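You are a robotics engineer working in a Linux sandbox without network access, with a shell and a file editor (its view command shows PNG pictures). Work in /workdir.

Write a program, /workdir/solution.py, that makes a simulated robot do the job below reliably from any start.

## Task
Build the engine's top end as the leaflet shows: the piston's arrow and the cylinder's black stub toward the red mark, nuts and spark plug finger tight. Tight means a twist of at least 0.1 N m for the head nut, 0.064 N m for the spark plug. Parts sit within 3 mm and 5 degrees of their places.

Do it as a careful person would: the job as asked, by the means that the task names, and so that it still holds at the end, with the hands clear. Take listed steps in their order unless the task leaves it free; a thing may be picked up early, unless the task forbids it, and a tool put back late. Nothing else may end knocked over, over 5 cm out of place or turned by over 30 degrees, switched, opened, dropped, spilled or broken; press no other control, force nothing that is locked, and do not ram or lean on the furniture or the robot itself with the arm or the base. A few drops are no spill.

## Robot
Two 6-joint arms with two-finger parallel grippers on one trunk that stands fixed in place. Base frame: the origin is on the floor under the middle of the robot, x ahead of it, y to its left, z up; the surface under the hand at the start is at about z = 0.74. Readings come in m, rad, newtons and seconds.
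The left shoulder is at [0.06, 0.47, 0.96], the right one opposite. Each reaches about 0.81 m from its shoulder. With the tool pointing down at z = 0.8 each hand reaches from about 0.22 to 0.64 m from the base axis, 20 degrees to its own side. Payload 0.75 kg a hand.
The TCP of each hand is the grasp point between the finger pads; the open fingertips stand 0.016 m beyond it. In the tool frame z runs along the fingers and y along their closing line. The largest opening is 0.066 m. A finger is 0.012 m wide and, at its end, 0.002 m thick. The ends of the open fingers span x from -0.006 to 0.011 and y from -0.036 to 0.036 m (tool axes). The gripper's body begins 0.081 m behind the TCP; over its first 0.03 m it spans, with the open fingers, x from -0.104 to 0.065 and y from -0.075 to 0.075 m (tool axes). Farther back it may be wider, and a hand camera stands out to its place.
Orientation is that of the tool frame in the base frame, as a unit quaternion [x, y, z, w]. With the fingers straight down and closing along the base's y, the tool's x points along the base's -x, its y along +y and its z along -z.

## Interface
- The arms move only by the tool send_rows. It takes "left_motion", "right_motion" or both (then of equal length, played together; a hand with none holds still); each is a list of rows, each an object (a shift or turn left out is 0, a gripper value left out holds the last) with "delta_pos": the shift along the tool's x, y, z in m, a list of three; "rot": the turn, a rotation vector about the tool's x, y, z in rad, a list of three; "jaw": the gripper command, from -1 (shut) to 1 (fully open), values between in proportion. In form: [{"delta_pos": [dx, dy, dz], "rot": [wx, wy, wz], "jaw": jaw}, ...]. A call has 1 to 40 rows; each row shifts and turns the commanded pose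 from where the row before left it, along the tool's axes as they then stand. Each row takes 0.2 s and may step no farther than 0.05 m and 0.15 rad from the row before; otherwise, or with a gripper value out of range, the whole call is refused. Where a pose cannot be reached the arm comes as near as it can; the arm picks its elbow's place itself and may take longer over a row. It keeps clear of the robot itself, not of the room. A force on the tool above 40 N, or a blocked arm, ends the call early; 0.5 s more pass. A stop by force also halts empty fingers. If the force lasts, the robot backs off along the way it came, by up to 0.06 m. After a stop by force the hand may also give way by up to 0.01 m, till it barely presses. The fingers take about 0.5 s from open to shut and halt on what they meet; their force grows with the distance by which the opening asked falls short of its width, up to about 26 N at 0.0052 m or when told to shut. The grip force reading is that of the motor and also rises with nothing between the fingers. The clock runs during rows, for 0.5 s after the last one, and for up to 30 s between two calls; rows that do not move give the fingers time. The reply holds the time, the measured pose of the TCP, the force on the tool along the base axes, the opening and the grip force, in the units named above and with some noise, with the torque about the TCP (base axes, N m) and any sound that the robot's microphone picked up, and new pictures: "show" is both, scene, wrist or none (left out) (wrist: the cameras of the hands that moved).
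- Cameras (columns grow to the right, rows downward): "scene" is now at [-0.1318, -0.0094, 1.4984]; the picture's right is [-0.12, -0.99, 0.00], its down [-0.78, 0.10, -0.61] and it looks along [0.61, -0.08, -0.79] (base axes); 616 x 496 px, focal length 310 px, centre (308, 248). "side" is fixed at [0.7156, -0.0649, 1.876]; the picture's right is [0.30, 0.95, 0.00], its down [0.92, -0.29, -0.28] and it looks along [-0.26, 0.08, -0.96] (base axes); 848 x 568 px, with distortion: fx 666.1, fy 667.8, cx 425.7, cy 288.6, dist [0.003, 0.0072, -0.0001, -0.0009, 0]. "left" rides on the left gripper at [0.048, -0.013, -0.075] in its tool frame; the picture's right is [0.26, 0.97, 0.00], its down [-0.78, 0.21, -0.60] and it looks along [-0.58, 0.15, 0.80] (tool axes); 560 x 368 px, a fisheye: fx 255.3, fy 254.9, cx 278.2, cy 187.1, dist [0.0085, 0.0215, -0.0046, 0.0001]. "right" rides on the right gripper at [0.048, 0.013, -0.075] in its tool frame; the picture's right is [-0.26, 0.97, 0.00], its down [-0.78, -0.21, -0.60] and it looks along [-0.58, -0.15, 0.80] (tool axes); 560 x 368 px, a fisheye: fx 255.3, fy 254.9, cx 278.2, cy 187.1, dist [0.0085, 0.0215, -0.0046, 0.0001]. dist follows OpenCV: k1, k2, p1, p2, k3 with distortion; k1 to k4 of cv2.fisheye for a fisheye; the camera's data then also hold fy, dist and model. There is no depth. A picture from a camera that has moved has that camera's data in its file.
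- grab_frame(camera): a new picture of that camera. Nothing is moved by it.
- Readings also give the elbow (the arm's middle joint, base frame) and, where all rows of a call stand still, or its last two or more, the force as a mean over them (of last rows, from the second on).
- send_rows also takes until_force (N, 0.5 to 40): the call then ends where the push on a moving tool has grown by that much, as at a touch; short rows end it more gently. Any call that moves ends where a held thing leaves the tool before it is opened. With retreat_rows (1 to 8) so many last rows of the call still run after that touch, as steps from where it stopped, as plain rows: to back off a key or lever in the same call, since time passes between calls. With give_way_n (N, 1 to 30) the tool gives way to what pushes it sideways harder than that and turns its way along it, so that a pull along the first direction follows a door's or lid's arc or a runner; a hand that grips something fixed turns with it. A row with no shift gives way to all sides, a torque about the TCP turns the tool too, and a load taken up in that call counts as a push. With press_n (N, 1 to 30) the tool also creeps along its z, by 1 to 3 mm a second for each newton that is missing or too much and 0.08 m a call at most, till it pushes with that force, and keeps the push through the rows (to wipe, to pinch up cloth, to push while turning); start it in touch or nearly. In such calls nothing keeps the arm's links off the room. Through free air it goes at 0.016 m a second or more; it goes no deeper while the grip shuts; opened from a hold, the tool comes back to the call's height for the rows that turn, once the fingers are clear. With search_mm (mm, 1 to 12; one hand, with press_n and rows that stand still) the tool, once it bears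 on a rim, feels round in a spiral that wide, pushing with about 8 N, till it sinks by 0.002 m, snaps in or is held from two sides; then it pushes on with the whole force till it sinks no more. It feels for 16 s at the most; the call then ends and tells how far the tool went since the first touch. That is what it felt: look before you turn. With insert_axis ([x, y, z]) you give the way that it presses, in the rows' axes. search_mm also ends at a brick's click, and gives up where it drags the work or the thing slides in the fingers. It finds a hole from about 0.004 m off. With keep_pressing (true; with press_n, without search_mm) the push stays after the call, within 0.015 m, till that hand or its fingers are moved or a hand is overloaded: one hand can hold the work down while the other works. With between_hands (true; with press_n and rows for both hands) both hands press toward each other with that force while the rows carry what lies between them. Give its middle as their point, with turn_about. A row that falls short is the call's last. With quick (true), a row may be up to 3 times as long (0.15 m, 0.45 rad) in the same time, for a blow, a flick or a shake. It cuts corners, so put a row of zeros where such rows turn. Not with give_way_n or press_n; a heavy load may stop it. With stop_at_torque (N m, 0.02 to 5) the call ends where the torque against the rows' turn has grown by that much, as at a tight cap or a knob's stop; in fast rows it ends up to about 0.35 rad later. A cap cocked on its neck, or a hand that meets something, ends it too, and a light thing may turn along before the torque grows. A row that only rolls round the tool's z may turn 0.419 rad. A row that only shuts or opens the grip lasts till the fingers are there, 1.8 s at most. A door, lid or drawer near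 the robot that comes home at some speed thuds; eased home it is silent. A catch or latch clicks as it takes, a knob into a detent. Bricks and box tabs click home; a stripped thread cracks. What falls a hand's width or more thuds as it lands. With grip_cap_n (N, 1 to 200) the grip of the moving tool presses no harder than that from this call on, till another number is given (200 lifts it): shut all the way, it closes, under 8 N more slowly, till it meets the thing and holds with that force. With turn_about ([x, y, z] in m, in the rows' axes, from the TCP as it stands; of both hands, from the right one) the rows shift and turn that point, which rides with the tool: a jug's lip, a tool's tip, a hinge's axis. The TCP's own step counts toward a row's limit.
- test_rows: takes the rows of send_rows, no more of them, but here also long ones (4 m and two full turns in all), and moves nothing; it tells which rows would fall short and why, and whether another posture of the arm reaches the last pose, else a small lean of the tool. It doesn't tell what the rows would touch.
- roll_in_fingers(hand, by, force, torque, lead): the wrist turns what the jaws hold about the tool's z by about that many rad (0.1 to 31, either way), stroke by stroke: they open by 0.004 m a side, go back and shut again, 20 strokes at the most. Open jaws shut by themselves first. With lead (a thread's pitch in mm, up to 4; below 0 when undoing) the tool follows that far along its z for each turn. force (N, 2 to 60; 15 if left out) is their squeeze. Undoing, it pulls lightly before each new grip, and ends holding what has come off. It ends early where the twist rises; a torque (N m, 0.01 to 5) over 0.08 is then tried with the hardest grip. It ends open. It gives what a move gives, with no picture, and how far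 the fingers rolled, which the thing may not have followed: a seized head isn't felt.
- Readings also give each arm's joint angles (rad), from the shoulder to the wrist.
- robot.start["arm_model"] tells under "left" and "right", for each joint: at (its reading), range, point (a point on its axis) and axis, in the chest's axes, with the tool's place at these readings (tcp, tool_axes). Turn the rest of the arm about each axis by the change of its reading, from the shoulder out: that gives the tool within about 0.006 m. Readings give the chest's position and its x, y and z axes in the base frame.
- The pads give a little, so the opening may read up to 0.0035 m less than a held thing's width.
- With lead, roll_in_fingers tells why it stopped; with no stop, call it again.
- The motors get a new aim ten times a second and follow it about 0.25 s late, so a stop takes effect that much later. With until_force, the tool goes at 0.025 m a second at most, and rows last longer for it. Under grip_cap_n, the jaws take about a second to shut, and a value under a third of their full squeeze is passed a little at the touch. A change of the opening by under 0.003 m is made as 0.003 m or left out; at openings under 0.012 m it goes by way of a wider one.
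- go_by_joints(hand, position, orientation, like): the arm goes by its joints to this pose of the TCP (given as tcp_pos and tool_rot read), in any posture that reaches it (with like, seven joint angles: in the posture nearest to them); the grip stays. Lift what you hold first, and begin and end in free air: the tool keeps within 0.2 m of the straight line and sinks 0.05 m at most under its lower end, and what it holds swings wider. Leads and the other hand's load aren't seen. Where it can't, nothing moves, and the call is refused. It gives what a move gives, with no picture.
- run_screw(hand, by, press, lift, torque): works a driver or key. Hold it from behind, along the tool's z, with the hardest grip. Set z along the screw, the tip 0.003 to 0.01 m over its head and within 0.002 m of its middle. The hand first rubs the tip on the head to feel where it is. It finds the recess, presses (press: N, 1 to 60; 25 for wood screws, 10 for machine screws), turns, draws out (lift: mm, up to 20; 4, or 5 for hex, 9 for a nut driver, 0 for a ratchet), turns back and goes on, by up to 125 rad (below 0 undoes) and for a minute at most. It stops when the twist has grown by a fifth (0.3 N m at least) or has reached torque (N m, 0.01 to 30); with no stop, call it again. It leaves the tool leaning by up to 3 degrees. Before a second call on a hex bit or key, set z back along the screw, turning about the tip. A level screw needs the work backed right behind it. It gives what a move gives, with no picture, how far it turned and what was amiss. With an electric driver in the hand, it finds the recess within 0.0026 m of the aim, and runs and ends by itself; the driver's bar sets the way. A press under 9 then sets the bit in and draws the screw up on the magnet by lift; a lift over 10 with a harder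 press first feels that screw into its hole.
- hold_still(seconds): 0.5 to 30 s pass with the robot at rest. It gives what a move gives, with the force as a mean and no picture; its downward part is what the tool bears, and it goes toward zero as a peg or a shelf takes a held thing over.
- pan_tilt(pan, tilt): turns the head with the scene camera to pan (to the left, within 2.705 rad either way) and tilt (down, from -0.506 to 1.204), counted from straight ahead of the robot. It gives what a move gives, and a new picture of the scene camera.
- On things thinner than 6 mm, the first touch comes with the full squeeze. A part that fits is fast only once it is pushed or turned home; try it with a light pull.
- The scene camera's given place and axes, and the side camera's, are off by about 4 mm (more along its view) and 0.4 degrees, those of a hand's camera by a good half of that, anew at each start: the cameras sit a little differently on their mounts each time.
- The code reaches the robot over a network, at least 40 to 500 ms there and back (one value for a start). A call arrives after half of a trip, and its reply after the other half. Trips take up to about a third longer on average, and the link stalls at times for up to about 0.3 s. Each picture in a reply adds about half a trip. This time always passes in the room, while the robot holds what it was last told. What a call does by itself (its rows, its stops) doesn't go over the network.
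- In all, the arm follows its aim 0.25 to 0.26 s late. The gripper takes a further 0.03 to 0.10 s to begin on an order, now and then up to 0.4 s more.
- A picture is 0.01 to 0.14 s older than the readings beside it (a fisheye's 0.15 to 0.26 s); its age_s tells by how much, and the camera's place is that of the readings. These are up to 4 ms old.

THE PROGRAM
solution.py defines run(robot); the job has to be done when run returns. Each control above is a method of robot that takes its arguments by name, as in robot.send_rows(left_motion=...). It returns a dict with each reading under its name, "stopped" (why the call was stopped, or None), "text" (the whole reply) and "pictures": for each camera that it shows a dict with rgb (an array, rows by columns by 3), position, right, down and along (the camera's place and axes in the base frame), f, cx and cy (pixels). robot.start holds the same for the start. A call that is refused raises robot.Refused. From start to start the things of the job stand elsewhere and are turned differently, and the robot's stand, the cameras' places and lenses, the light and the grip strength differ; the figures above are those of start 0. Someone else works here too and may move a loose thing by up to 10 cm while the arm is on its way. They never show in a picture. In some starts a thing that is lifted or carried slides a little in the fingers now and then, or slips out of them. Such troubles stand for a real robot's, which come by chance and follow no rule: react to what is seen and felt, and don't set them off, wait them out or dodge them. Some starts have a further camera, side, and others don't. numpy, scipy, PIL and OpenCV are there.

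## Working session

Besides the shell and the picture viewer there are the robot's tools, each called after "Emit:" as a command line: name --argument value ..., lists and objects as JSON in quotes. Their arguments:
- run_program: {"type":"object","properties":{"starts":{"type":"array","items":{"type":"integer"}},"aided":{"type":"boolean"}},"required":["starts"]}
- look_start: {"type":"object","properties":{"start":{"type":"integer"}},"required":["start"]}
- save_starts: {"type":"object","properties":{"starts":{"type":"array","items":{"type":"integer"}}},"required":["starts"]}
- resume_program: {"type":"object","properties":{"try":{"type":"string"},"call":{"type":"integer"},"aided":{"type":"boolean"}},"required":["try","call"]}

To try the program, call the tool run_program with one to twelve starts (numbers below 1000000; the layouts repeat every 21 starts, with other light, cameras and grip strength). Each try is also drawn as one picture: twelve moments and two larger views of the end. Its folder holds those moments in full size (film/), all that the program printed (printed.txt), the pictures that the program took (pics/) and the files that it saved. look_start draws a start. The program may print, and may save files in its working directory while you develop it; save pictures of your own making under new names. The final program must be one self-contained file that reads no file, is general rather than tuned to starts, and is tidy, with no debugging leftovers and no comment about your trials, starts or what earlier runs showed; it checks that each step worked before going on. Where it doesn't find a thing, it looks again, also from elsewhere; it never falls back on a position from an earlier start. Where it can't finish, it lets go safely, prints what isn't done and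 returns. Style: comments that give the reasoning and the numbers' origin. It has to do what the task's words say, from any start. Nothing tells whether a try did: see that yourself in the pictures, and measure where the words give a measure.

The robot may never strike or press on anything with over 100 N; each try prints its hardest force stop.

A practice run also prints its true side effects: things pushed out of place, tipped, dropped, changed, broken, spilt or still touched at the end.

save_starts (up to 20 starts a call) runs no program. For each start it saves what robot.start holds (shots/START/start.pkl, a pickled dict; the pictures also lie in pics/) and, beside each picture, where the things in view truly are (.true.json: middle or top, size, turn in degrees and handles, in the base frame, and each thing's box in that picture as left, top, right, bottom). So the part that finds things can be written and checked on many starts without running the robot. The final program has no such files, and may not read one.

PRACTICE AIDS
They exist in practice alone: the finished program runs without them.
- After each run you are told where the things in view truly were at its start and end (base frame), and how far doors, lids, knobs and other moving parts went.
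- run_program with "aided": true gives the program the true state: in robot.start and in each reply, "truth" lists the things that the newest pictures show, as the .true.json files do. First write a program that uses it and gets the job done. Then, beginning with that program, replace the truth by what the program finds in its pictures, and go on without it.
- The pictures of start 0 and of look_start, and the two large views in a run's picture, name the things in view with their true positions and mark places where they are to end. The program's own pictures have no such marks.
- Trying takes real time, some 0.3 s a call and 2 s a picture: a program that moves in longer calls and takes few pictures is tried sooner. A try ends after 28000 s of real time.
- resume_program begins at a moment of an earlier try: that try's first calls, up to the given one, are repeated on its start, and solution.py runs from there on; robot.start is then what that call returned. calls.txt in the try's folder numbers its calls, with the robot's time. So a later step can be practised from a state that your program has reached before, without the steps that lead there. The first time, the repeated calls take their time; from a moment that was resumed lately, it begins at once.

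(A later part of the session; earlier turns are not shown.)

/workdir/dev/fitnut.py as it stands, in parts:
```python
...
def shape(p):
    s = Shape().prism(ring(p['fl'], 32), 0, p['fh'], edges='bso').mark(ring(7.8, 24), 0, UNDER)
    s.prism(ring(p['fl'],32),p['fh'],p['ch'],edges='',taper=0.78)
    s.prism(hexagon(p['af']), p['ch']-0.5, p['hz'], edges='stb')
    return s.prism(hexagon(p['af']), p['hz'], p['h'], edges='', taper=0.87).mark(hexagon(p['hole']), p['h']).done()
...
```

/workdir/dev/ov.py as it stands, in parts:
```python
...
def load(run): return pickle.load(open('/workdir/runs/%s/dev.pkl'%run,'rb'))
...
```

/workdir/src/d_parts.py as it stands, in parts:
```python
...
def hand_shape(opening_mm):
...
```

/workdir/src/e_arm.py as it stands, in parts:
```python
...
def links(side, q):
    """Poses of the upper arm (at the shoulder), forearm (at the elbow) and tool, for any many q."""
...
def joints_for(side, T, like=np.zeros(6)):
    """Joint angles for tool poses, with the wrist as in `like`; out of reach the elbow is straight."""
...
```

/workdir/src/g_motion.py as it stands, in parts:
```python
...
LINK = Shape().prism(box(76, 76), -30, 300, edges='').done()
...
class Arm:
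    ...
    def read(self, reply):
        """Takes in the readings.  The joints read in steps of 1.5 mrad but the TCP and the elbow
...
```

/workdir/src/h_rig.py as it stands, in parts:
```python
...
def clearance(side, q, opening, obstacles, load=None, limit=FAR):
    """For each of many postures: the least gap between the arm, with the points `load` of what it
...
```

```bash
cd /workdir; grep -v "  fit" runs/013_start5/notes.txt | cut -c1-230 | sed -n '5,200p'
```

```text
  22   52 ===== gasket
  26   61 fetch base gasket direct inf [0.24749841282249568, inf] TRUE [-314.  -71.   24.] yaw -90.0 tilt 0 est-true [-0.   0.9  1. ]
  32   74   settle left 2 calls True [0.0 0.1 0.2 -0.7 -0.0 -0.1]
  35   82   settle left 2 calls True [0.3 1.0 -0.3 -0.4 -0.1 0.1]
  37   84 grip base gasket left at[21.  0. -2.] az180 p40 width 0.0575 off [-0.7 -0.3 0.9 0.0 0.4 -0.2] [-0.9 -0.4 2.1 0.2 0.3 -0.1]
  40   90 hand over 2.204 [ 0.36 -0.04  0.98] at[ 3.  0. -2.] az0 p55
  47  112   settle right 1 calls True [0.3 0.3 -0.5 -0.0 0.3 -0.1]
  49  117   settle right 1 calls True [0.0 -0.5 -0.4 -0.1 -0.2 0.1]
  51  120 grip base gasket right at[ 3.  0. -2.] az0 p55 width 0.0575 off [1.0 0.1 0.1 0.0 0.1 -0.2] [1.2 -0.0 1.1 0.0 -0.3 -0.1]
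  54  124 bring base gasket 2.31
  62  150   settle right 3 calls True [0.4 0.3 0.4 0.1 0.2 0.2]
  63  150 align [-0.1 -0.4 -0.0 0.3 -0.1 0.1] sd [0.3 0.3 0.2 0.2 0.2 0.3] TRUE [  2.  -2. 177.] yaw 90.0 tilt 0 est-true [2.1 1.6 0.4]
  64  153 enter base gasket (0, 0) short 7.559 [0.7 -0.8 -0.4 0.1 -0.6 0.2] TRUE [  1.  -2. 172.] yaw 90.0 tilt 0 est-true [2.4 1.4 1. ]
  66  158   settle right 1 calls True [-0.0 0.3 0.5 0.2 0.2 0.3]
  67  159 align [-0.1 -0.1 0.1 0.2 0.7 0.3] sd [0.3 0.3 0.2 0.2 0.2 0.4] TRUE [  2.  -2. 177.] yaw 90.0 tilt 1 est-true [1.6 1.7 0.5]
  69  162 enter base gasket (0, 0) short -0.02915 [0.5 -0.5 -8.0 0.3 0.1 -0.1] TRUE [  2.  -2. 165.] yaw 90.0 tilt 0 est-true [2.1 2.3 0.4]
  70  165 advance F 0 [0.1 -0.2 46.0 0.3 0.1 -0.0]
  71  167 advance F 0 [-0.0 -0.4 25.7 0.4 0.3 -0.0]
  72  169 advance F 0 [0.6 -0.8 6.5 0.5 0.1 -0.1]
  73  171 advance F 0 [-0.2 -0.7 0.5 0.2 0.0 -0.1]
  74  172 sunk 0.0005025 [-0.2 -0.9 8.2 -0.0 -0.1 -0.0] TRUE [  2.  -2. 101.] yaw 90.0 tilt 0 est-true [2.7 1.7 0. ]
  78  179 placed [-0.0 -0.8 0.4 -0.1 0.1 0.1] TRUE [ 2. -2. 93.] yaw 90.0 tilt 0 est-true [2.6 2.  0.3]
  78  179 SNAP gasket
  78  179 ===== piston
  83  197 fetch piston direct inf [0.26487861994372286, inf] TRUE [-421.  -63.   17.] yaw -17.0 tilt 0 est-true [-1.   1.5  0.4]
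  83  197 relay left 3.563 at[ 0.  0. 24.] az80 p0 [0.296 0.    0.74 ] -15
  89  214   settle left 2 calls True [-0.3 -0.2 -0.2 -0.2 0.1 0.1]
  93  223   settle left 3 calls True [-0.8 -0.4 0.3 -0.3 0.0 0.1]
  95  226 grip piston left at[ 0.  0. 24.] az80 p0 width 0.0343 off [0.7 0.5 -0.3 0.1 0.3 -0.1] [0.6 0.8 0.3 -0.1 0.3 -0.1]
 102  243 put at [0.1 -2.2 1.1 0.1 -0.6 0.3]
 110  263 fetch piston direct 2.983 [0.29307032288473545, 0.2908467458780988] TRUE [ -43. -173.   17.] yaw -15.0 tilt 0 est-true [ 3.   0.4 -0. ]
 111  264 route fails at 0.025 right [[ 1.118  0.855  1.079 -0.006  1.208  2.379]
 [ 0.767  0.624  1.737  1.107  0.842 -2.04 ]] [0.015 0.013]
 116  280   settle right 2 calls True [-0.3 -0.4 0.0 0.0 0.0 -0.0]
 118  283   settle right 1 calls True [-0.8 -0.2 -0.4 0.1 -0.0 0.0]
 120  285 grip piston right at[-1.  1. 25.] az130 p45 width 0.0346 off [0.2 0.9 0.4 0.0 -0.1 -0.0] [-0.0 -0.0 0.9 0.1 -0.1 -0.3]
 123  290 bring piston 2.703
 132  324   settle right 4 calls False [0.0 1.0 -0.6 -0.3 0.4 0.4]
 133  325 align [-1.0 -0.3 -1.2 -0.4 -0.3 0.6] sd [0.3 0.2 0.2 0.2 0.2 0.4] TRUE [  1.  -3. 154.] yaw -90.0 tilt 0 est-true [ 2.3  1.9 -0.1]
 137  340   settle right 4 calls True [-0.4 0.3 -0.6 -0.0 0.1 0.1]
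 138  341 align [-0.2 -0.7 -2.9 -0.5 -0.7 0.0] sd [0.3 0.3 0.2 0.5 0.5 0.6] TRUE [  2.  -4. 151.] yaw -92.0 tilt 1 est-true [3.  2.2 1.3]
 139  346   settle right 1 calls True [0.1 0.0 0.3 -0.1 0.2 -0.2]
 140  346 align [0.3 -0.2 -0.6 -0.6 -0.4 -1.2] sd [0.2 0.2 0.2 0.2 0.2 0.4] TRUE [  3.  -3. 154.] yaw -92.0 tilt 1 est-true [2.5 2.4 0.6]
 142  349 enter piston (0, 0) short -1.169 [-0.1 -0.7 -9.2 -0.6 -0.1 -0.5] TRUE [  2.  -3. 141.] yaw -91.0 tilt 1 est-true [2.  1.7 1. ]
 143  352 advance F 0 [-0.1 0.5 -0.1 -0.1 -0.2 0.0]
 144  352 sunk -0.0001331 [0.0 0.4 2.1 0.1 -0.5 -0.1] TRUE [  2.  -2. 128.] yaw -90.0 tilt 0 est-true [2.  1.7 0.7]
 148  360 placed [0.0 -0.6 -0.4 0.1 -0.4 -0.1] TRUE [  2.  -4. 126.] yaw -90.0 tilt 0 est-true [3.  1.6 0.3]
 148  360 SNAP piston
 148  360 ===== pin
 153  371 fetch pin direct 1.025 [0.6078981920252057, inf] TRUE [-194.  -69.   26.] yaw -90.0 tilt 90 est-true [0.7 1.  0.3]
 161  394   settle left 2 calls True [0.7 0.1 -0.2 -0.4 0.0 -0.1]
 163  397   settle left 1 calls True [0.3 0.1 -0.2 -0.2 0.0 -0.2]
 165  399 grip pin left at[-8.  0. -2.] az0 p55 width 0.0086 off [-0.0 0.2 0.3 0.3 0.0 -0.1] [-0.2 0.3 1.3 0.3 0.2 -0.3]
 168  404 bring pin 0.5009
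 172  415 hole [ -0.211 -18.44  124.768] [-0.1 -0.7 -0.5 -0.0 -0.4 0.0]
 174  422   settle left 2 calls True [0.6 -0.0 0.3 0.0 0.1 0.0]
 175  423 align [0.0 -0.6 0.0 -0.1 0.9 -1.6] sd [0.3 0.4 0.2 2.7 0.5 1.2] TRUE [  1. -41. 125.] yaw -89.0 tilt 89 est-true [2.3 0.6 0.4]
 176  426   settle left 1 calls True [0.8 0.2 0.1 -0.1 -0.0 0.3]
 177  426 align [0.5 -0.0 0.2 -0.1 -0.4 0.0] sd [0.3 0.3 0.2 2.7 0.5 1.0] TRUE [ -0. -40. 125.] yaw -87.0 tilt 90 est-true [1.7 0.1 0.4]
 179  430 enter pin (0, 0) short 0.8987 [6.1 -0.0 0.8 -0.2 0.8 0.6] TRUE [ -0. -30. 126.] yaw -87.0 tilt 89 est-true [ 1.4  0.2 -0. ]
 180  432 advance F 0 [1.3 -0.2 0.1 0.3 0.2 0.0]
 181  432 pin in -0.001328 [-0.4 -1.3 -0.2 0.9 -0.3 -2.1] TRUE [  1. -18. 126.] yaw -88.0 tilt 90 est-true [-0.1 -0.4 -0.1] TRUE [  1.  -2. 126.] yaw -90.0 tilt 1 est-true [0.9 1.1 0.2]
 185  439 pin let go [1.8 0.3 -0.7 0.8 -1.7 0.1] TRUE [  1. -18. 125.] yaw -88.0 tilt 90 est-true [ 2.1  1.  -0. ]
 188  446   settle left 1 calls True [0.3 0.4 -0.1 0.2 0.3 0.3]
 194  465   settle left 5 calls True [-0.2 -0.1 0.1 -0.1 0.1 0.1]
 197  469 push 0 [ 0.005 -0.023  0.849] TRUE [  1.  -2. 125.] yaw -90.0 tilt 90 est-true [-13.7   0.8  -0. ]
 199  473 pushed TRUE [  1.  -2. 125.] yaw -90.0 tilt 90 est-true [1.8 0.7 0.8]
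 199  473 SNAP pin
 199  473 ===== cylinder
 204  489 fetch cylinder direct inf [1.028174090634234, inf] TRUE [-145.  114.   33.] yaw 3.0 tilt 10 est-true [-1.2  1.6  1.2]
 204  489 relay left 3.301 at[ 8.  0. 39.] az0 p55 [0.326 0.    0.74 ] -75
 211  509   settle left 3 calls True [0.2 0.8 0.1 -0.0 0.4 -0.1]
 214  516   settle left 2 calls True [0.6 0.2 0.4 -0.1 0.5 0.2]
 216  518 grip cylinder left at[ 8.  0. 39.] az0 p55 width 0.0577 off [-0.8 0.1 0.2 -0.1 0.5 -0.1] [-1.3 -0.2 0.3 -0.1 0.4 -0.2]
 222  535 put at [1.7 0.6 -0.8 0.3 0.0 -0.3]
 230  556 fetch cylinder direct 1.469 [0.5905811676463303, 0.5918934683682907] TRUE [ -38. -140.   27.] yaw -76.0 tilt 0 est-true [ 2.2  5.  -0. ]
 236  572   settle right 2 calls True [0.5 0.5 0.1 0.4 -0.0 0.2]
 238  576   settle right 1 calls True [-0.4 0.8 -0.0 0.3 0.1 0.3]
 240  578 grip cylinder right at[-6.  0. 37.] az180 p35 width 0.0577 off [-0.6 0.1 0.5 -0.2 -0.3 -0.2] [-1.4 -0.4 1.0 -0.0 -0.4 -0.2]
 243  584 bring cylinder 0.603
 249  606   settle right 1 calls True [-0.3 -0.2 -0.8 -0.1 0.0 0.5]
 250  606 align [-0.2 -0.6 -1.0 -0.4 0.1 0.3] sd [0.3 0.3 0.2 0.2 0.2 0.2] TRUE [  6.  -3. 202.] yaw -90.0 tilt 1 est-true [2.8 5.9 0.3]
 252  610 enter cylinder (0, 0) short 0.2611 [0.1 -0.3 -7.7 -0.5 -0.1 0.4] TRUE [  7.  -3. 191.] yaw -90.0 tilt 1 est-true [3.2 6.7 0.6]
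 253  612 advance F 0 [0.2 -0.5 53.0 -0.6 -0.1 0.3]
 254  614 advance F 0 [-0.4 -0.3 34.6 -0.2 0.2 0.3]
 255  616 advance F 0 [-0.8 0.3 15.9 -0.2 0.1 0.3]
 256  618 advance F 0 [-0.8 0.5 1.2 -0.1 0.2 0.3]
 257  619 advance F 0 [-0.9 0.5 1.0 -0.1 0.2 0.3]
 258  620 sunk 0.001037 [-1.0 0.2 -0.2 -0.0 -0.2 0.4] TRUE [  6.  -3. 119.] yaw -90.0 tilt 0 est-true [3.4 6.7 0.8]
 262  628 placed [-0.5 -0.4 -0.0 -0.0 -0.1 1.1] TRUE [  6.  -3. 119.] yaw -89.0 tilt 0 est-true [2.9 6.1 0.9]
 262  628 SNAP cylinder
 262  628 ===== copper
 267  642 fetch head gasket direct 1.261 [inf, 0.24749946611971016] TRUE [199. -39.  22.] yaw -92.0 tilt 0 est-true [2.2 0.7 1.2]
 273  656   settle right 1 calls True [-0.8 0.2 0.2 0.0 0.1 -0.3]
 276  663   settle right 2 calls True [-0.2 -0.2 1.0 0.2 0.0 -0.2]
 278  665 grip head gasket right at[-2.  0. -3.] az0 p-35 width 0.0575 off [0.3 -0.2 -0.9 -0.1 0.2 0.2] [1.5 0.6 -0.4 -0.3 0.3 -0.0]
 281  670 bring head gasket 0.5065
 288  695   settle right 3 calls True [0.5 0.2 -0.7 -0.2 0.0 -0.5]
 289  696 align [0.2 0.5 -0.8 -0.2 0.0 -0.4] sd [0.2 0.2 0.2 0.2 0.2 0.2] TRUE [  2.  -2. 175.] yaw -90.0 tilt 0 est-true [2.6 1.4 1.3]
 291  699 enter head gasket (0, 0) short -2.492 [-0.2 0.1 -10.5 0.2 2.0 -0.2] TRUE [  1.  -3. 161.] yaw -90.0 tilt 2 est-true [3.1 0.8 1.5]
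 292  702 advance F 0 [0.7 0.4 -1.2 0.1 -0.3 -0.1]
 293  702 sunk -0.001166 [0.5 0.6 6.8 0.4 -0.4 -0.0] TRUE [  2.  -2. 153.] yaw -90.0 tilt 0 est-true [2.7 1.1 1.4]
 297  710 placed [0.3 0.2 0.9 0.3 -0.1 -0.2] TRUE [  2.  -2. 147.] yaw -90.0 tilt 0 est-true [2.3 1.3 1.5]
 297  710 SNAP copper
 297  710 ===== head
 302  724 fetch head direct 1.395 [inf, 0.4836442566446147] TRUE [ 193. -158.   10.] yaw 65.0 tilt 0 est-true [ 2.3 -1.1  1.2]
 306  732 EXC Trouble("the head isn't where it was") at reach_for:1332 < take:1352 < fetch:1465 < bring:1519 < stack:1609 < <lambda>:1899
 306  732 END cpu 35.55
```

View /workdir/runs/013_start5/film.png

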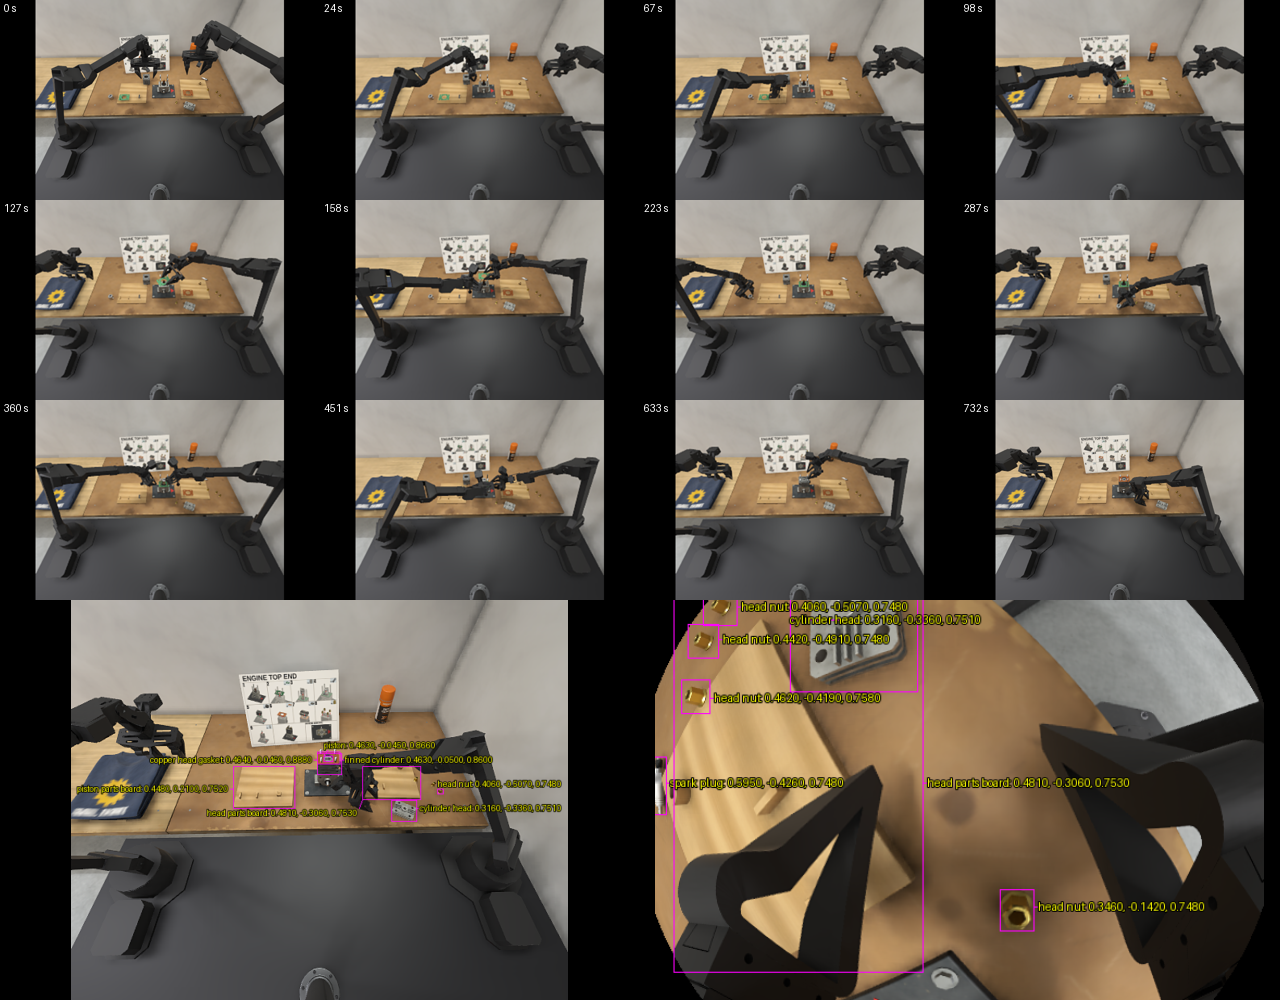

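```bash
cd /workdir; for s in 1 8 13 3 6; do echo "#### $s"; grep -v "  fit" runs/013_start$s/notes.txt | cut -c1-230 | sed -n '/===== piston/,$p'; done
```

```text
#### 1
  78  208 ===== piston
  83  227 fetch piston direct 2.947 [0.31576488789248125, 0.2690969614814222] TRUE [  8. -88.  21.] yaw -133.0 tilt 14 est-true [-1.1 -2.7  0.2]
  89  243   settle right 2 calls True [0.1 0.3 0.1 -0.2 -0.2 -0.1]
  91  247   settle right 1 calls True [0.7 0.0 0.1 -0.5 -0.1 -0.4]
  93  251 grip piston right at[-1.  0. 24.] az180 p15 width 0.0345 off [-0.6 -0.4 0.2 0.5 0.3 0.1] [-2.0 -0.3 0.5 0.5 0.2 0.2]
  96  257 bring piston 2.445
  97  262 route fails at 0.025 left [[-0.168 -0.391  2.118  0.052  1.108 -0.201]
 [-0.784  0.575  1.736  1.088 -0.379 -0.856]] [0.03  0.024]
 105  295   settle right 4 calls True [-0.1 0.4 0.3 -0.1 0.1 -0.3]
 106  296 align [-0.7 -0.4 -0.8 -0.1 -0.2 -0.3] sd [0.3 0.2 0.2 0.2 0.2 0.5] TRUE [ -3.  -1. 154.] yaw -91.0 tilt 0 est-true [ 0.2 -2.5  0.4]
 108  306   settle right 2 calls True [-0.4 0.2 0.3 -0.1 -0.1 -0.3]
 109  307 align [-0.2 -0.3 -0.3 0.1 -0.1 -0.2] sd [0.2 0.2 0.2 0.2 0.2 0.5] TRUE [ -3.   0. 155.] yaw -91.0 tilt 0 est-true [-0.7 -2.9 -0.1]
 111  311 enter piston (0, 0) short -0.5892 [-0.3 -0.4 -8.6 0.3 0.0 -0.1] TRUE [ -3.  -1. 142.] yaw -90.0 tilt 0 est-true [ 0.3 -2.7  0.6]
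 112  314 advance F 0 [-0.2 -0.5 1.1 0.3 0.0 -0.2]
 113  315 sunk 0.001058 [-0.2 -0.4 3.5 0.3 -0.1 0.1] TRUE [ -3.  -1. 130.] yaw -90.0 tilt 0 est-true [ 0.3 -2.8  0.1]
 117  324 placed [0.4 0.4 -0.5 0.1 -0.3 0.1] TRUE [ -3.  -0. 126.] yaw -91.0 tilt 0 est-true [ 0.2 -3.3  0.1]
 117  324 SNAP piston
 117  324 ===== pin
 122  341 fetch pin direct 1.087 [0.6086817587457827, inf] TRUE [-263. -102.   25.] yaw -113.0 tilt 90 est-true [ 0.7 -1.2  0.4]
 129  364   settle left 2 calls True [0.0 0.8 -0.5 0.1 -0.4 0.3]
 131  368   settle left 1 calls True [0.2 -0.4 -0.3 -0.0 -0.4 0.1]
 133  371 grip pin left at[ 9.  0. -3.] az0 p-30 width 0.0154 off [-0.3 -0.3 0.1 -0.1 -0.4 -0.1] [-0.3 -0.3 0.8 -0.0 -0.3 -0.0]
 135  376 EXC Trouble('the fingers missed the pin') at reach_for:1343 < take:1352 < fetch:1465 < bring:1519 < fit_pin:1627 < <lambda>:1896
 135  376 END cpu 14.64
#### 8
  80  193 ===== piston
  81  198 route fails at 0.025 right [[ 0.304  0.481  1.785  1.147  0.949 -2.016]
 [ 0.962  0.985  0.868 -0.364  1.278  1.592]] [0.007 0.022]
  81  198 route fails at 0.016 right [[ 0.304  0.481  1.785  1.147  0.949 -2.016]
 [ 0.962  0.985  0.868 -0.364  1.278  1.592]] [0.007 0.022]
  83  210 EXC Trouble('no place to look from') at vantage:1191 < inspect:1269 < fetch:1459 < bring:1519 < stack:1609 < <lambda>:1895
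  83  210 END cpu 13.4
#### 13
  78  187 ===== piston
  83  202 fetch piston direct inf [0.33798798879529557, inf] TRUE [-117.   79.   17.] yaw 78.0 tilt 0 est-true [-5.  -0.6  0.6]
  83  202 relay left 3.427 at[-0. -1. 24.] az-100 p35 [ 0.287 -0.06   0.74 ] 0
  90  221   settle left 3 calls False [-0.7 1.3 -0.2 -0.2 0.4 0.1]
  92  224   settle left 1 calls True [-0.4 -0.3 -0.3 0.2 0.4 -0.0]
  94  227 grip piston left at[-0. -1. 24.] az-100 p35 width 0.0346 off [0.3 -0.4 0.1 -0.0 0.4 0.1] [-2.6 -1.0 1.0 0.3 -0.1 -0.2]
 101  247 put at [2.3 -1.4 0.4 -0.7 -0.3 -0.1]
 109  268 fetch piston direct 2.753 [0.3086026325815486, 0.26481197998269335] TRUE [  16. -161.   18.] yaw 0.0 tilt 0 est-true [-7.   0.9  0.3]
 116  293   settle right 3 calls True [0.6 -0.2 -0.2 -0.1 0.0 -0.1]
 118  297   settle right 1 calls True [0.1 0.2 -1.1 -0.3 0.1 -0.1]
 120  300 grip piston right at[-1.  0. 24.] az180 p15 width 0.0346 off [0.5 -0.3 1.0 -0.3 -0.1 0.2] [0.4 -0.2 1.2 -0.3 -0.1 0.2]
 123  305 bring piston inf
 123  305 EXC Trouble("the piston can't reach its place as it is held") at bring:1524 < stack:1609 < <lambda>:1895 < main:1906 < run:1871
 123  305 END cpu 12.29
#### 3
  78  191 ===== piston
  83  208 fetch piston direct 5.143 [1.0524061201368144, 0.29777270622861446] TRUE [ 37. -89.  17.] yaw 60.0 tilt 0 est-true [-1.6  1.   1.2]
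  84  209 route fails at 0.025 right [[ 0.97   0.68   1.491 -0.427  0.999  1.764]
 [ 0.308  0.752  1.626  1.093  1.171 -2.292]] [0.017 0.024]
  89  228   settle right 2 calls True [-0.7 0.2 -0.3 0.1 -0.3 -0.0]
  92  235   settle right 2 calls True [0.1 0.5 0.2 -0.1 -0.3 -0.0]
  94  238 grip piston right at[ 1.  2. 25.] az50 p55 width 0.0347 off [-0.5 -0.2 0.2 0.2 0.2 -0.2] [-0.7 -1.5 0.6 0.3 0.2 -0.2]
  97  243 bring piston 4.761
 102  266 STOPPED stopped in row 8 (right hand): the force on the tool passed its limit at 40 N (the readings are from after the stop); the commanded pose is now the measured one
 102  266 TEXT stops so far: 1, the hardest at 40 N
 102  266 TEXT stopped in row 8 (right hand): the force on the tool passed its limit at 40 N (the readings are from after the stop); the commanded pose is now the measured one
 102  266 EXC Stopped('stopped in row 8 (right hand): the force on the tool passed its limit at 40 N (the readings are from after the stop); the commanded pose is now the measured one') at send:996 < send:1830 < settle:1035 < sett
 102  266 END cpu 11.9
#### 6
  78  200 ===== piston
  83  218 fetch piston direct 5.47 [0.32603936689194185, 0.26485776209009937] TRUE [  27. -128.   17.] yaw 66.0 tilt 0 est-true [0.5 1.3 0.4]
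  89  236   settle right 2 calls True [0.1 0.9 -0.8 0.1 -0.3 0.1]
  93  247   settle right 3 calls True [-0.7 0.1 -0.6 0.2 -0.1 0.3]
  95  250 grip piston right at[ 1.  2. 25.] az60 p55 width 0.0344 off [0.2 0.5 0.8 -0.1 -0.1 -0.3] [0.7 0.3 0.9 -0.1 0.0 -0.5]
  98  255 bring piston inf
  98  255 EXC Trouble("the piston can't reach its place as it is held") at bring:1524 < stack:1609 < <lambda>:1895 < main:1906 < run:1871
  98  255 END cpu 10.97
```

```bash
cd /workdir; ls runs/013_start3 runs/013_start3/film runs/013_start3/pics | head -80; cat dev/ov.py; cat dev/plan.py; cat dev/sends.py; tail -8 runs/013_start3/calls.txt | cut -c1-300
```

```text
runs/013_start3:
calls.txt
dev.pkl
film
film.png
notes.txt
pics
printed.txt
snap_gasket_78.b64
snap_setup_22.b64
solution.py

runs/013_start3/film:
00_0s.png
01_19s.png
02_37s.png
03_56s.png
04_72s.png
05_92s.png
06_103s.png
07_126s.png
08_153s.png
09_182s.png
10_218s.png
11_266s.png

runs/013_start3/pics:
000_left.json
000_left.png
000_right.json
000_right.png
000_scene.json
000_scene.png
000_side.json
000_side.png
003_scene.json
003_scene.png
005_left.json
005_left.png
008_left.json
008_left.png
011_left.json
011_left.png
014_left.json
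014_left.png
018_right.json
018_right.png
021_right.json
021_right.png
024_right.json
024_right.png
027_right.json
027_right.png
030_scene.json
030_scene.png
032_left.json
032_left.png
035_left.json
035_left.png
041_left.json
041_left.png
044_left.json
044_left.png
055_left.json
055_left.png
058_left.json
058_left.png
063_right.json
063_right.png
069_right.json
069_right.png
077_right.json
077_right.png
083_left.json
083_left.png
083_right.json
083_right.png
089_left.json
089_left.png
089_right.json
"""usage: ov.py run_start pic[:what] ... [-s scale] [-r radius_px] [-n]  overlay of the fits on the pictures"""
import sys,pickle,glob
exec(''.join(open(f).read() for f in sorted(glob.glob('/workdir/src/[a-y]_*.py'))))
np.set_printoptions(linewidth=200,suppress=True,precision=3)
def load(run): return pickle.load(open('/workdir/runs/%s/dev.pkl'%run,'rb'))
def view_of(D,name):
    p=dict(D['pics'][name]); p['rgb']=cv2.imdecode(p['rgb'],1); return View(p)
def overlay(D,name,what=None,scale=2,rad=None,plain=False,gain=1.0):
    v=view_of(D,name); fits=[f for f in D['fits'] if f['pic']==name]
    im=cv2.resize(np.clip(255*(v.rgb/255.)**(1/gain),0,255).astype(np.uint8),None,fx=scale,fy=scale,interpolation=cv2.INTER_CUBIC)
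    mid=None
    for f in fits:
        sh=eval(f['shape']); v.covers=[(eval(k),T) for k,T in f['covers'] if k]
        i,uv,n=v.edges(sh,f['T'],2.5)
        if what and what in f['what']: mid=v.pixel(carry(f['T'],sh.middle if f['what']!='engine' else np.array([0,0,.13])))
        if plain: continue
        for p in (uv+0.5)*scale-0.5: cv2.circle(im,(int(round(p[0])),int(round(p[1]))),0 if scale<4 else 1,(0,255,0) if f['good'] else (255,0,0),-1)
    if rad and mid is not None:
        c=(np.clip(mid,rad,[v.width-rad,v.height-rad])*scale).astype(int); r=int(rad*scale); im=im[max(c[1]-r,0):c[1]+r,max(c[0]-r,0):c[0]+r].copy()
    cv2.putText(im,name,(4,14),0,0.5,(255,255,0),1); return im
def montage(ims,path='/workdir/view/a.png',width=1700):
    h=max(i.shape[0] for i in ims); w=max(i.shape[1] for i in ims); n=max(1,min(len(ims),width//w))
    out=np.zeros((h*((len(ims)+n-1)//n),w*n,3),np.uint8)
    for k,i in enumerate(ims): out[k//n*h:k//n*h+i.shape[0],k%n*w:k%n*w+i.shape[1]]=i
    cv2.imwrite(path,out[...,::-1])
if __name__=='__main__':
    import argparse
    ap=argparse.ArgumentParser(); ap.add_argument('items',nargs='+'); ap.add_argument('-s',type=float,default=1.4); ap.add_argument('-r',type=int); ap.add_argument('-n',action='store_true'); ap.add_argument('-g',type=float,default=1.0); ap.add_argument('-w')
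    a=ap.parse_args(); ims=[]
    for it in a.items:
        if '_start' in it: D=load(it); continue
        name,_,what=it.partition(':')
        for nm in ([name] if '_' in name else [k for k in D['pics'] if k.startswith('%03d_'%int(name))]):
            ims.append(overlay(D,nm,what or a.w,a.s,a.r,a.n,a.g))
    montage(ims)
import sys,pickle,glob,time
exec(''.join(open(f).read() for f in sorted(glob.glob('/workdir/src/[a-y]_*.py'))+['/workdir/dev/harness.py']))
import json,os
def truth_of(n):
    truth=[]
    for m in (n%21,n%21+21):
        for f in glob.glob('/workdir/shots/%d/pics/*.true.json'%m): t=json.load(open(f)); truth+=t if isinstance(t,list) else t['things']
    return truth
class Rb: pass
def bare(n):
    r=Rb(); r.start=pickle.load(open('/workdir/shots/%d/start.pkl'%n,'rb')); return Job(r)
def fake(n):
    job=bare(n); E=json.load(open('/workdir/dev/engines.json'))[str(n%21)]
    job.engine=Thing(job.belief,ENGINE,pose((*E,TABLE),rz(-np.pi/2)),flat_doubt(1,1)); job.things.append(job.engine)
    job.room.append((Shape().prism(box(300,900),0,300,edges='').done(),pose((E[0]+0.37,0.35,TABLE),ry(0.25))))
    job.room.append((Shape().prism(box(2000,100),0,1500,edges='').done(),pose((0.5,-0.70,0))))
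    from_truth(job,truth_of(n))
    for a in job.arms: a.error[:]=0; a.q=job.home(a); a._pose=None; a.halt()
    return job
import sys; sys.argv,args=sys.argv[:1],sys.argv[1:]
exec(open('/workdir/dev/ov.py').read().split("if __name__")[0])
D=load(args[0]); a,b=int(args[1]),int(args[2]); side=args[3] if len(args)>3 else 'right'
f=lambda v,p='%4.0f':' '.join(p%x for x in v)
last=None
for s in D['sends']:
    if s['side']!=side: continue
    if a<=s['call']<=b and last is not None and np.abs(s['aim']-last['aim']).max()>0:
        r=s['reply']; J=joint_slopes(side,s['q']); tau=-np.r_[J[:3,:3].T@r.get(side+'_mean force',r[side+'_contact_force']),J[3:,3:].T@r[side+'_ft_torque']]
        print('%3d r%-2d'%(s['call'],s['rows']),'daim',f((s['aim']-last['aim'])*1e3),'|dq',f((s['q']-s['q0'])*1e3),'|lag',f((s['aim']-s['q'])*1e3,'%3.0f'),'|miss',f((s['meant']-s['q'])*1e3,'%3.0f'),'|tau',f(tau[:3],'%4.1f'))
    last=s
print(s['q'],gravity_torques(side,s['q']))
95 240.2 s send_rows
96 242.2 s send_rows
97 243.2 s send_rows
98 252.8 s send_rows
99 257.8 s send_rows
100 261.8 s send_rows
101 262.9 s send_rows
102 265.8 s send_rows
```

View /workdir/runs/013_start3/film.png

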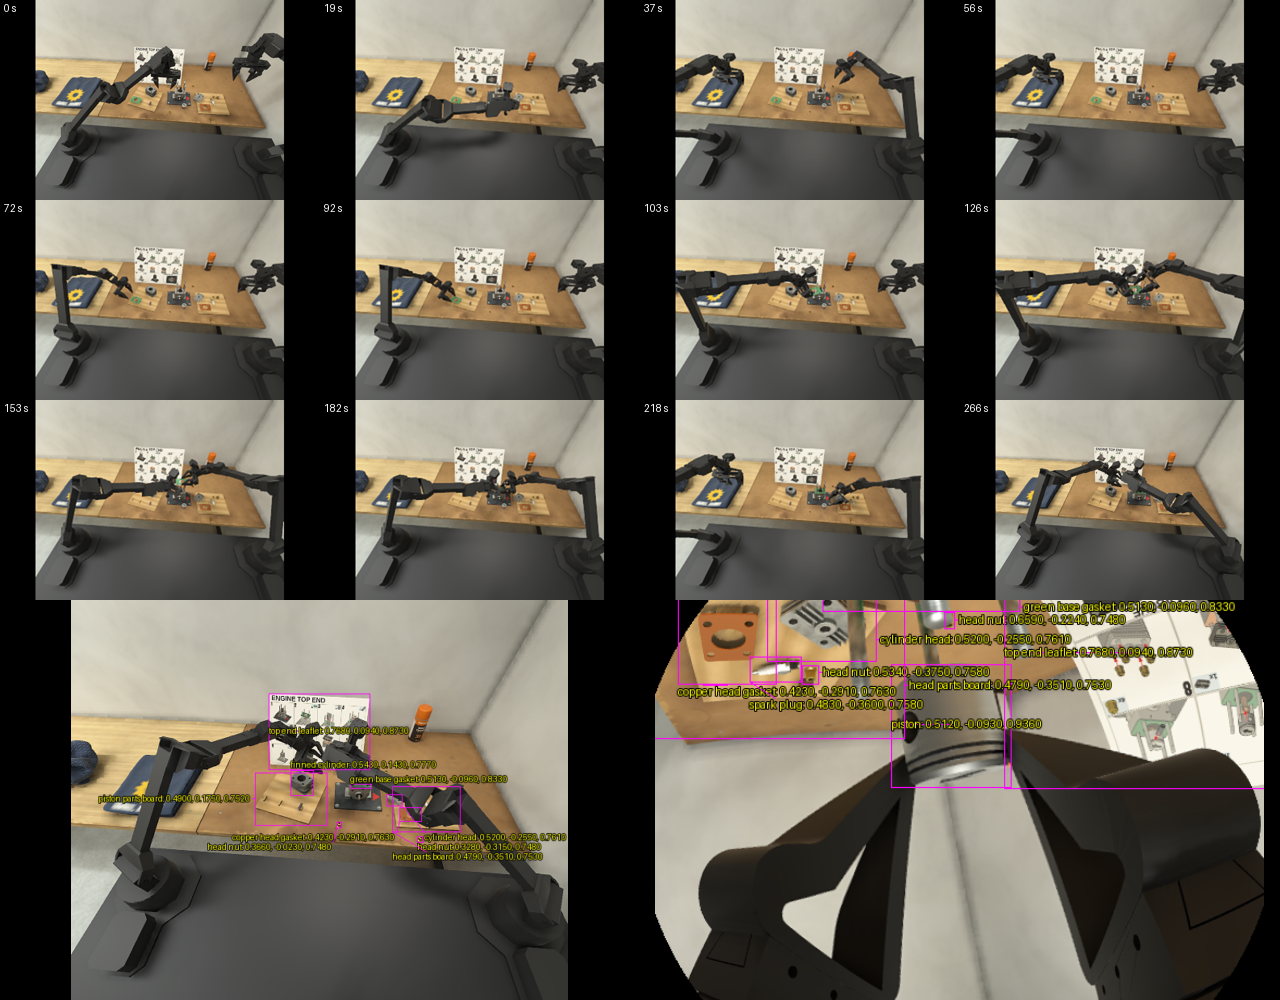

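```bash
cd /workdir; cat > /tmp/g.py <<'EOF'
import sys; sys.argv=sys.argv[:1]
exec(open('/workdir/dev/ov.py').read().split("if __name__")[0])
D=load('013_start3')
S={s['side']:s for s in D['sends'] if s['call']<=102}
for s in D['sends'][-8:]: print(s['call'],s['side'],s['rows'],s['q'],s['T'][:3,3],s['reply'][s['side']+'_contact_force'],s['reply']['left_contact_force'],s['reply']['left_tcp_pos'])
q={k:joints_for(k,S[k]['T'],S[k]['q']) for k in S}
def body(side,op): 
    u,f,t=links(side,q[side]); return [(hand_shape(op),t),(LINK,f),(LINK,u)]
print(clearance('right',q['right'][None],0.035,body('left',66.0),limit=0.1), clearance('left',q['left'][None],0.066,body('right',35.0),limit=0.1))
EOF
python /tmp/g.py; python dev/sends.py 013_start3 97 102; python -c "
import cv2,numpy as np
a=cv2.imread('/workdir/runs/013_start3/film/11_266s.png'); print(a.shape)
h,w=a.shape[:2]; c=a[int(h*.2):int(h*.6),int(w*.3):int(w*.75)]
cv2.imwrite('/workdir/view/b.png',cv2.resize(np.clip(255*(c/255.)**0.6,0,255).astype(np.uint8),None,fx=4,fy=4,interpolation=cv2.INTER_CUBIC))"; python dev/ov.py 013_start3 101 -g 1.6
```

```text
95 right 7 [ 0.413  0.78   1.624  1.121  1.079 -2.334] [ 0.423 -0.14   0.795] [13.3, 6.6, -11.3] [2.8, -0.4, -0.5] [0.3591, 0.4251, 1.0218]
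96 right 6 [ 0.37   0.713  1.641  1.078  1.126 -2.297] [ 0.43  -0.158  0.821] [16.7, 6.8, -10.7] [2.6, -0.1, -0.6] [0.359, 0.4251, 1.0218]
97 right 1 [ 0.369  0.713  1.642  1.078  1.126 -2.297] [ 0.429 -0.158  0.822] [14.6, 6.5, -10.2] [2.8, -0.5, -0.6] [0.359, 0.4253, 1.0217]
99 right 61 [ 1.005  1.     0.582 -0.985  1.653  1.573] [ 0.503 -0.087  0.955] [-11.1, -16.9, -0.9] [2.5, -0.1, 0.3] [0.3589, 0.4253, 1.0221]
100 left 16 [-0.511  0.779  1.113 -0.935  1.037  1.568] [0.514 0.055 0.907] [-19.9, 12.2, 1.6] [-19.9, 12.2, 1.6] [0.5175, 0.0549, 0.9082]
101 right 1 [ 1.006  1.003  0.579 -0.984  1.652  1.573] [ 0.503 -0.087  0.954] [-6.5, -9.8, 0.3] [-19.0, 12.0, 2.6] [0.5177, 0.0547, 0.9084]
101 left 1 [-0.511  0.779  1.112 -0.935  1.036  1.568] [0.514 0.055 0.907] [-19.0, 12.0, 2.6] [-19.0, 12.0, 2.6] [0.5177, 0.0547, 0.9084]
102 right 9 [ 1.007  1.021  0.534 -0.994  1.679  1.546] [ 0.503 -0.086  0.957] [4.7, 7.2, 0.7] [-11.6, 5.1, -0.7] [0.5181, 0.0545, 0.9087]
[0.028] [0.03]
 99 r61 daim  641  309 -1049 -2057  509 3884 |dq  636  287 -1061 -2062  526 3870 |lag   2 -12  20   5 -12  15 |miss  -1 -21  19  -9  -6  17 |tau  3.2 -0.5 -2.5
102 r9  daim   -1   34  -68  -14   38  -42 |dq    1   18  -44   -9   27  -27 |lag   0   0   0   0   0   0 |miss   0   0   0   0   0   0 |tau -1.4  0.4  1.1
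[ 1.007  1.021  0.534 -0.994  1.679  1.546] [ 0.     8.95   3.461  0.586 -0.031  0.   ]
(400, 640, 3)
```

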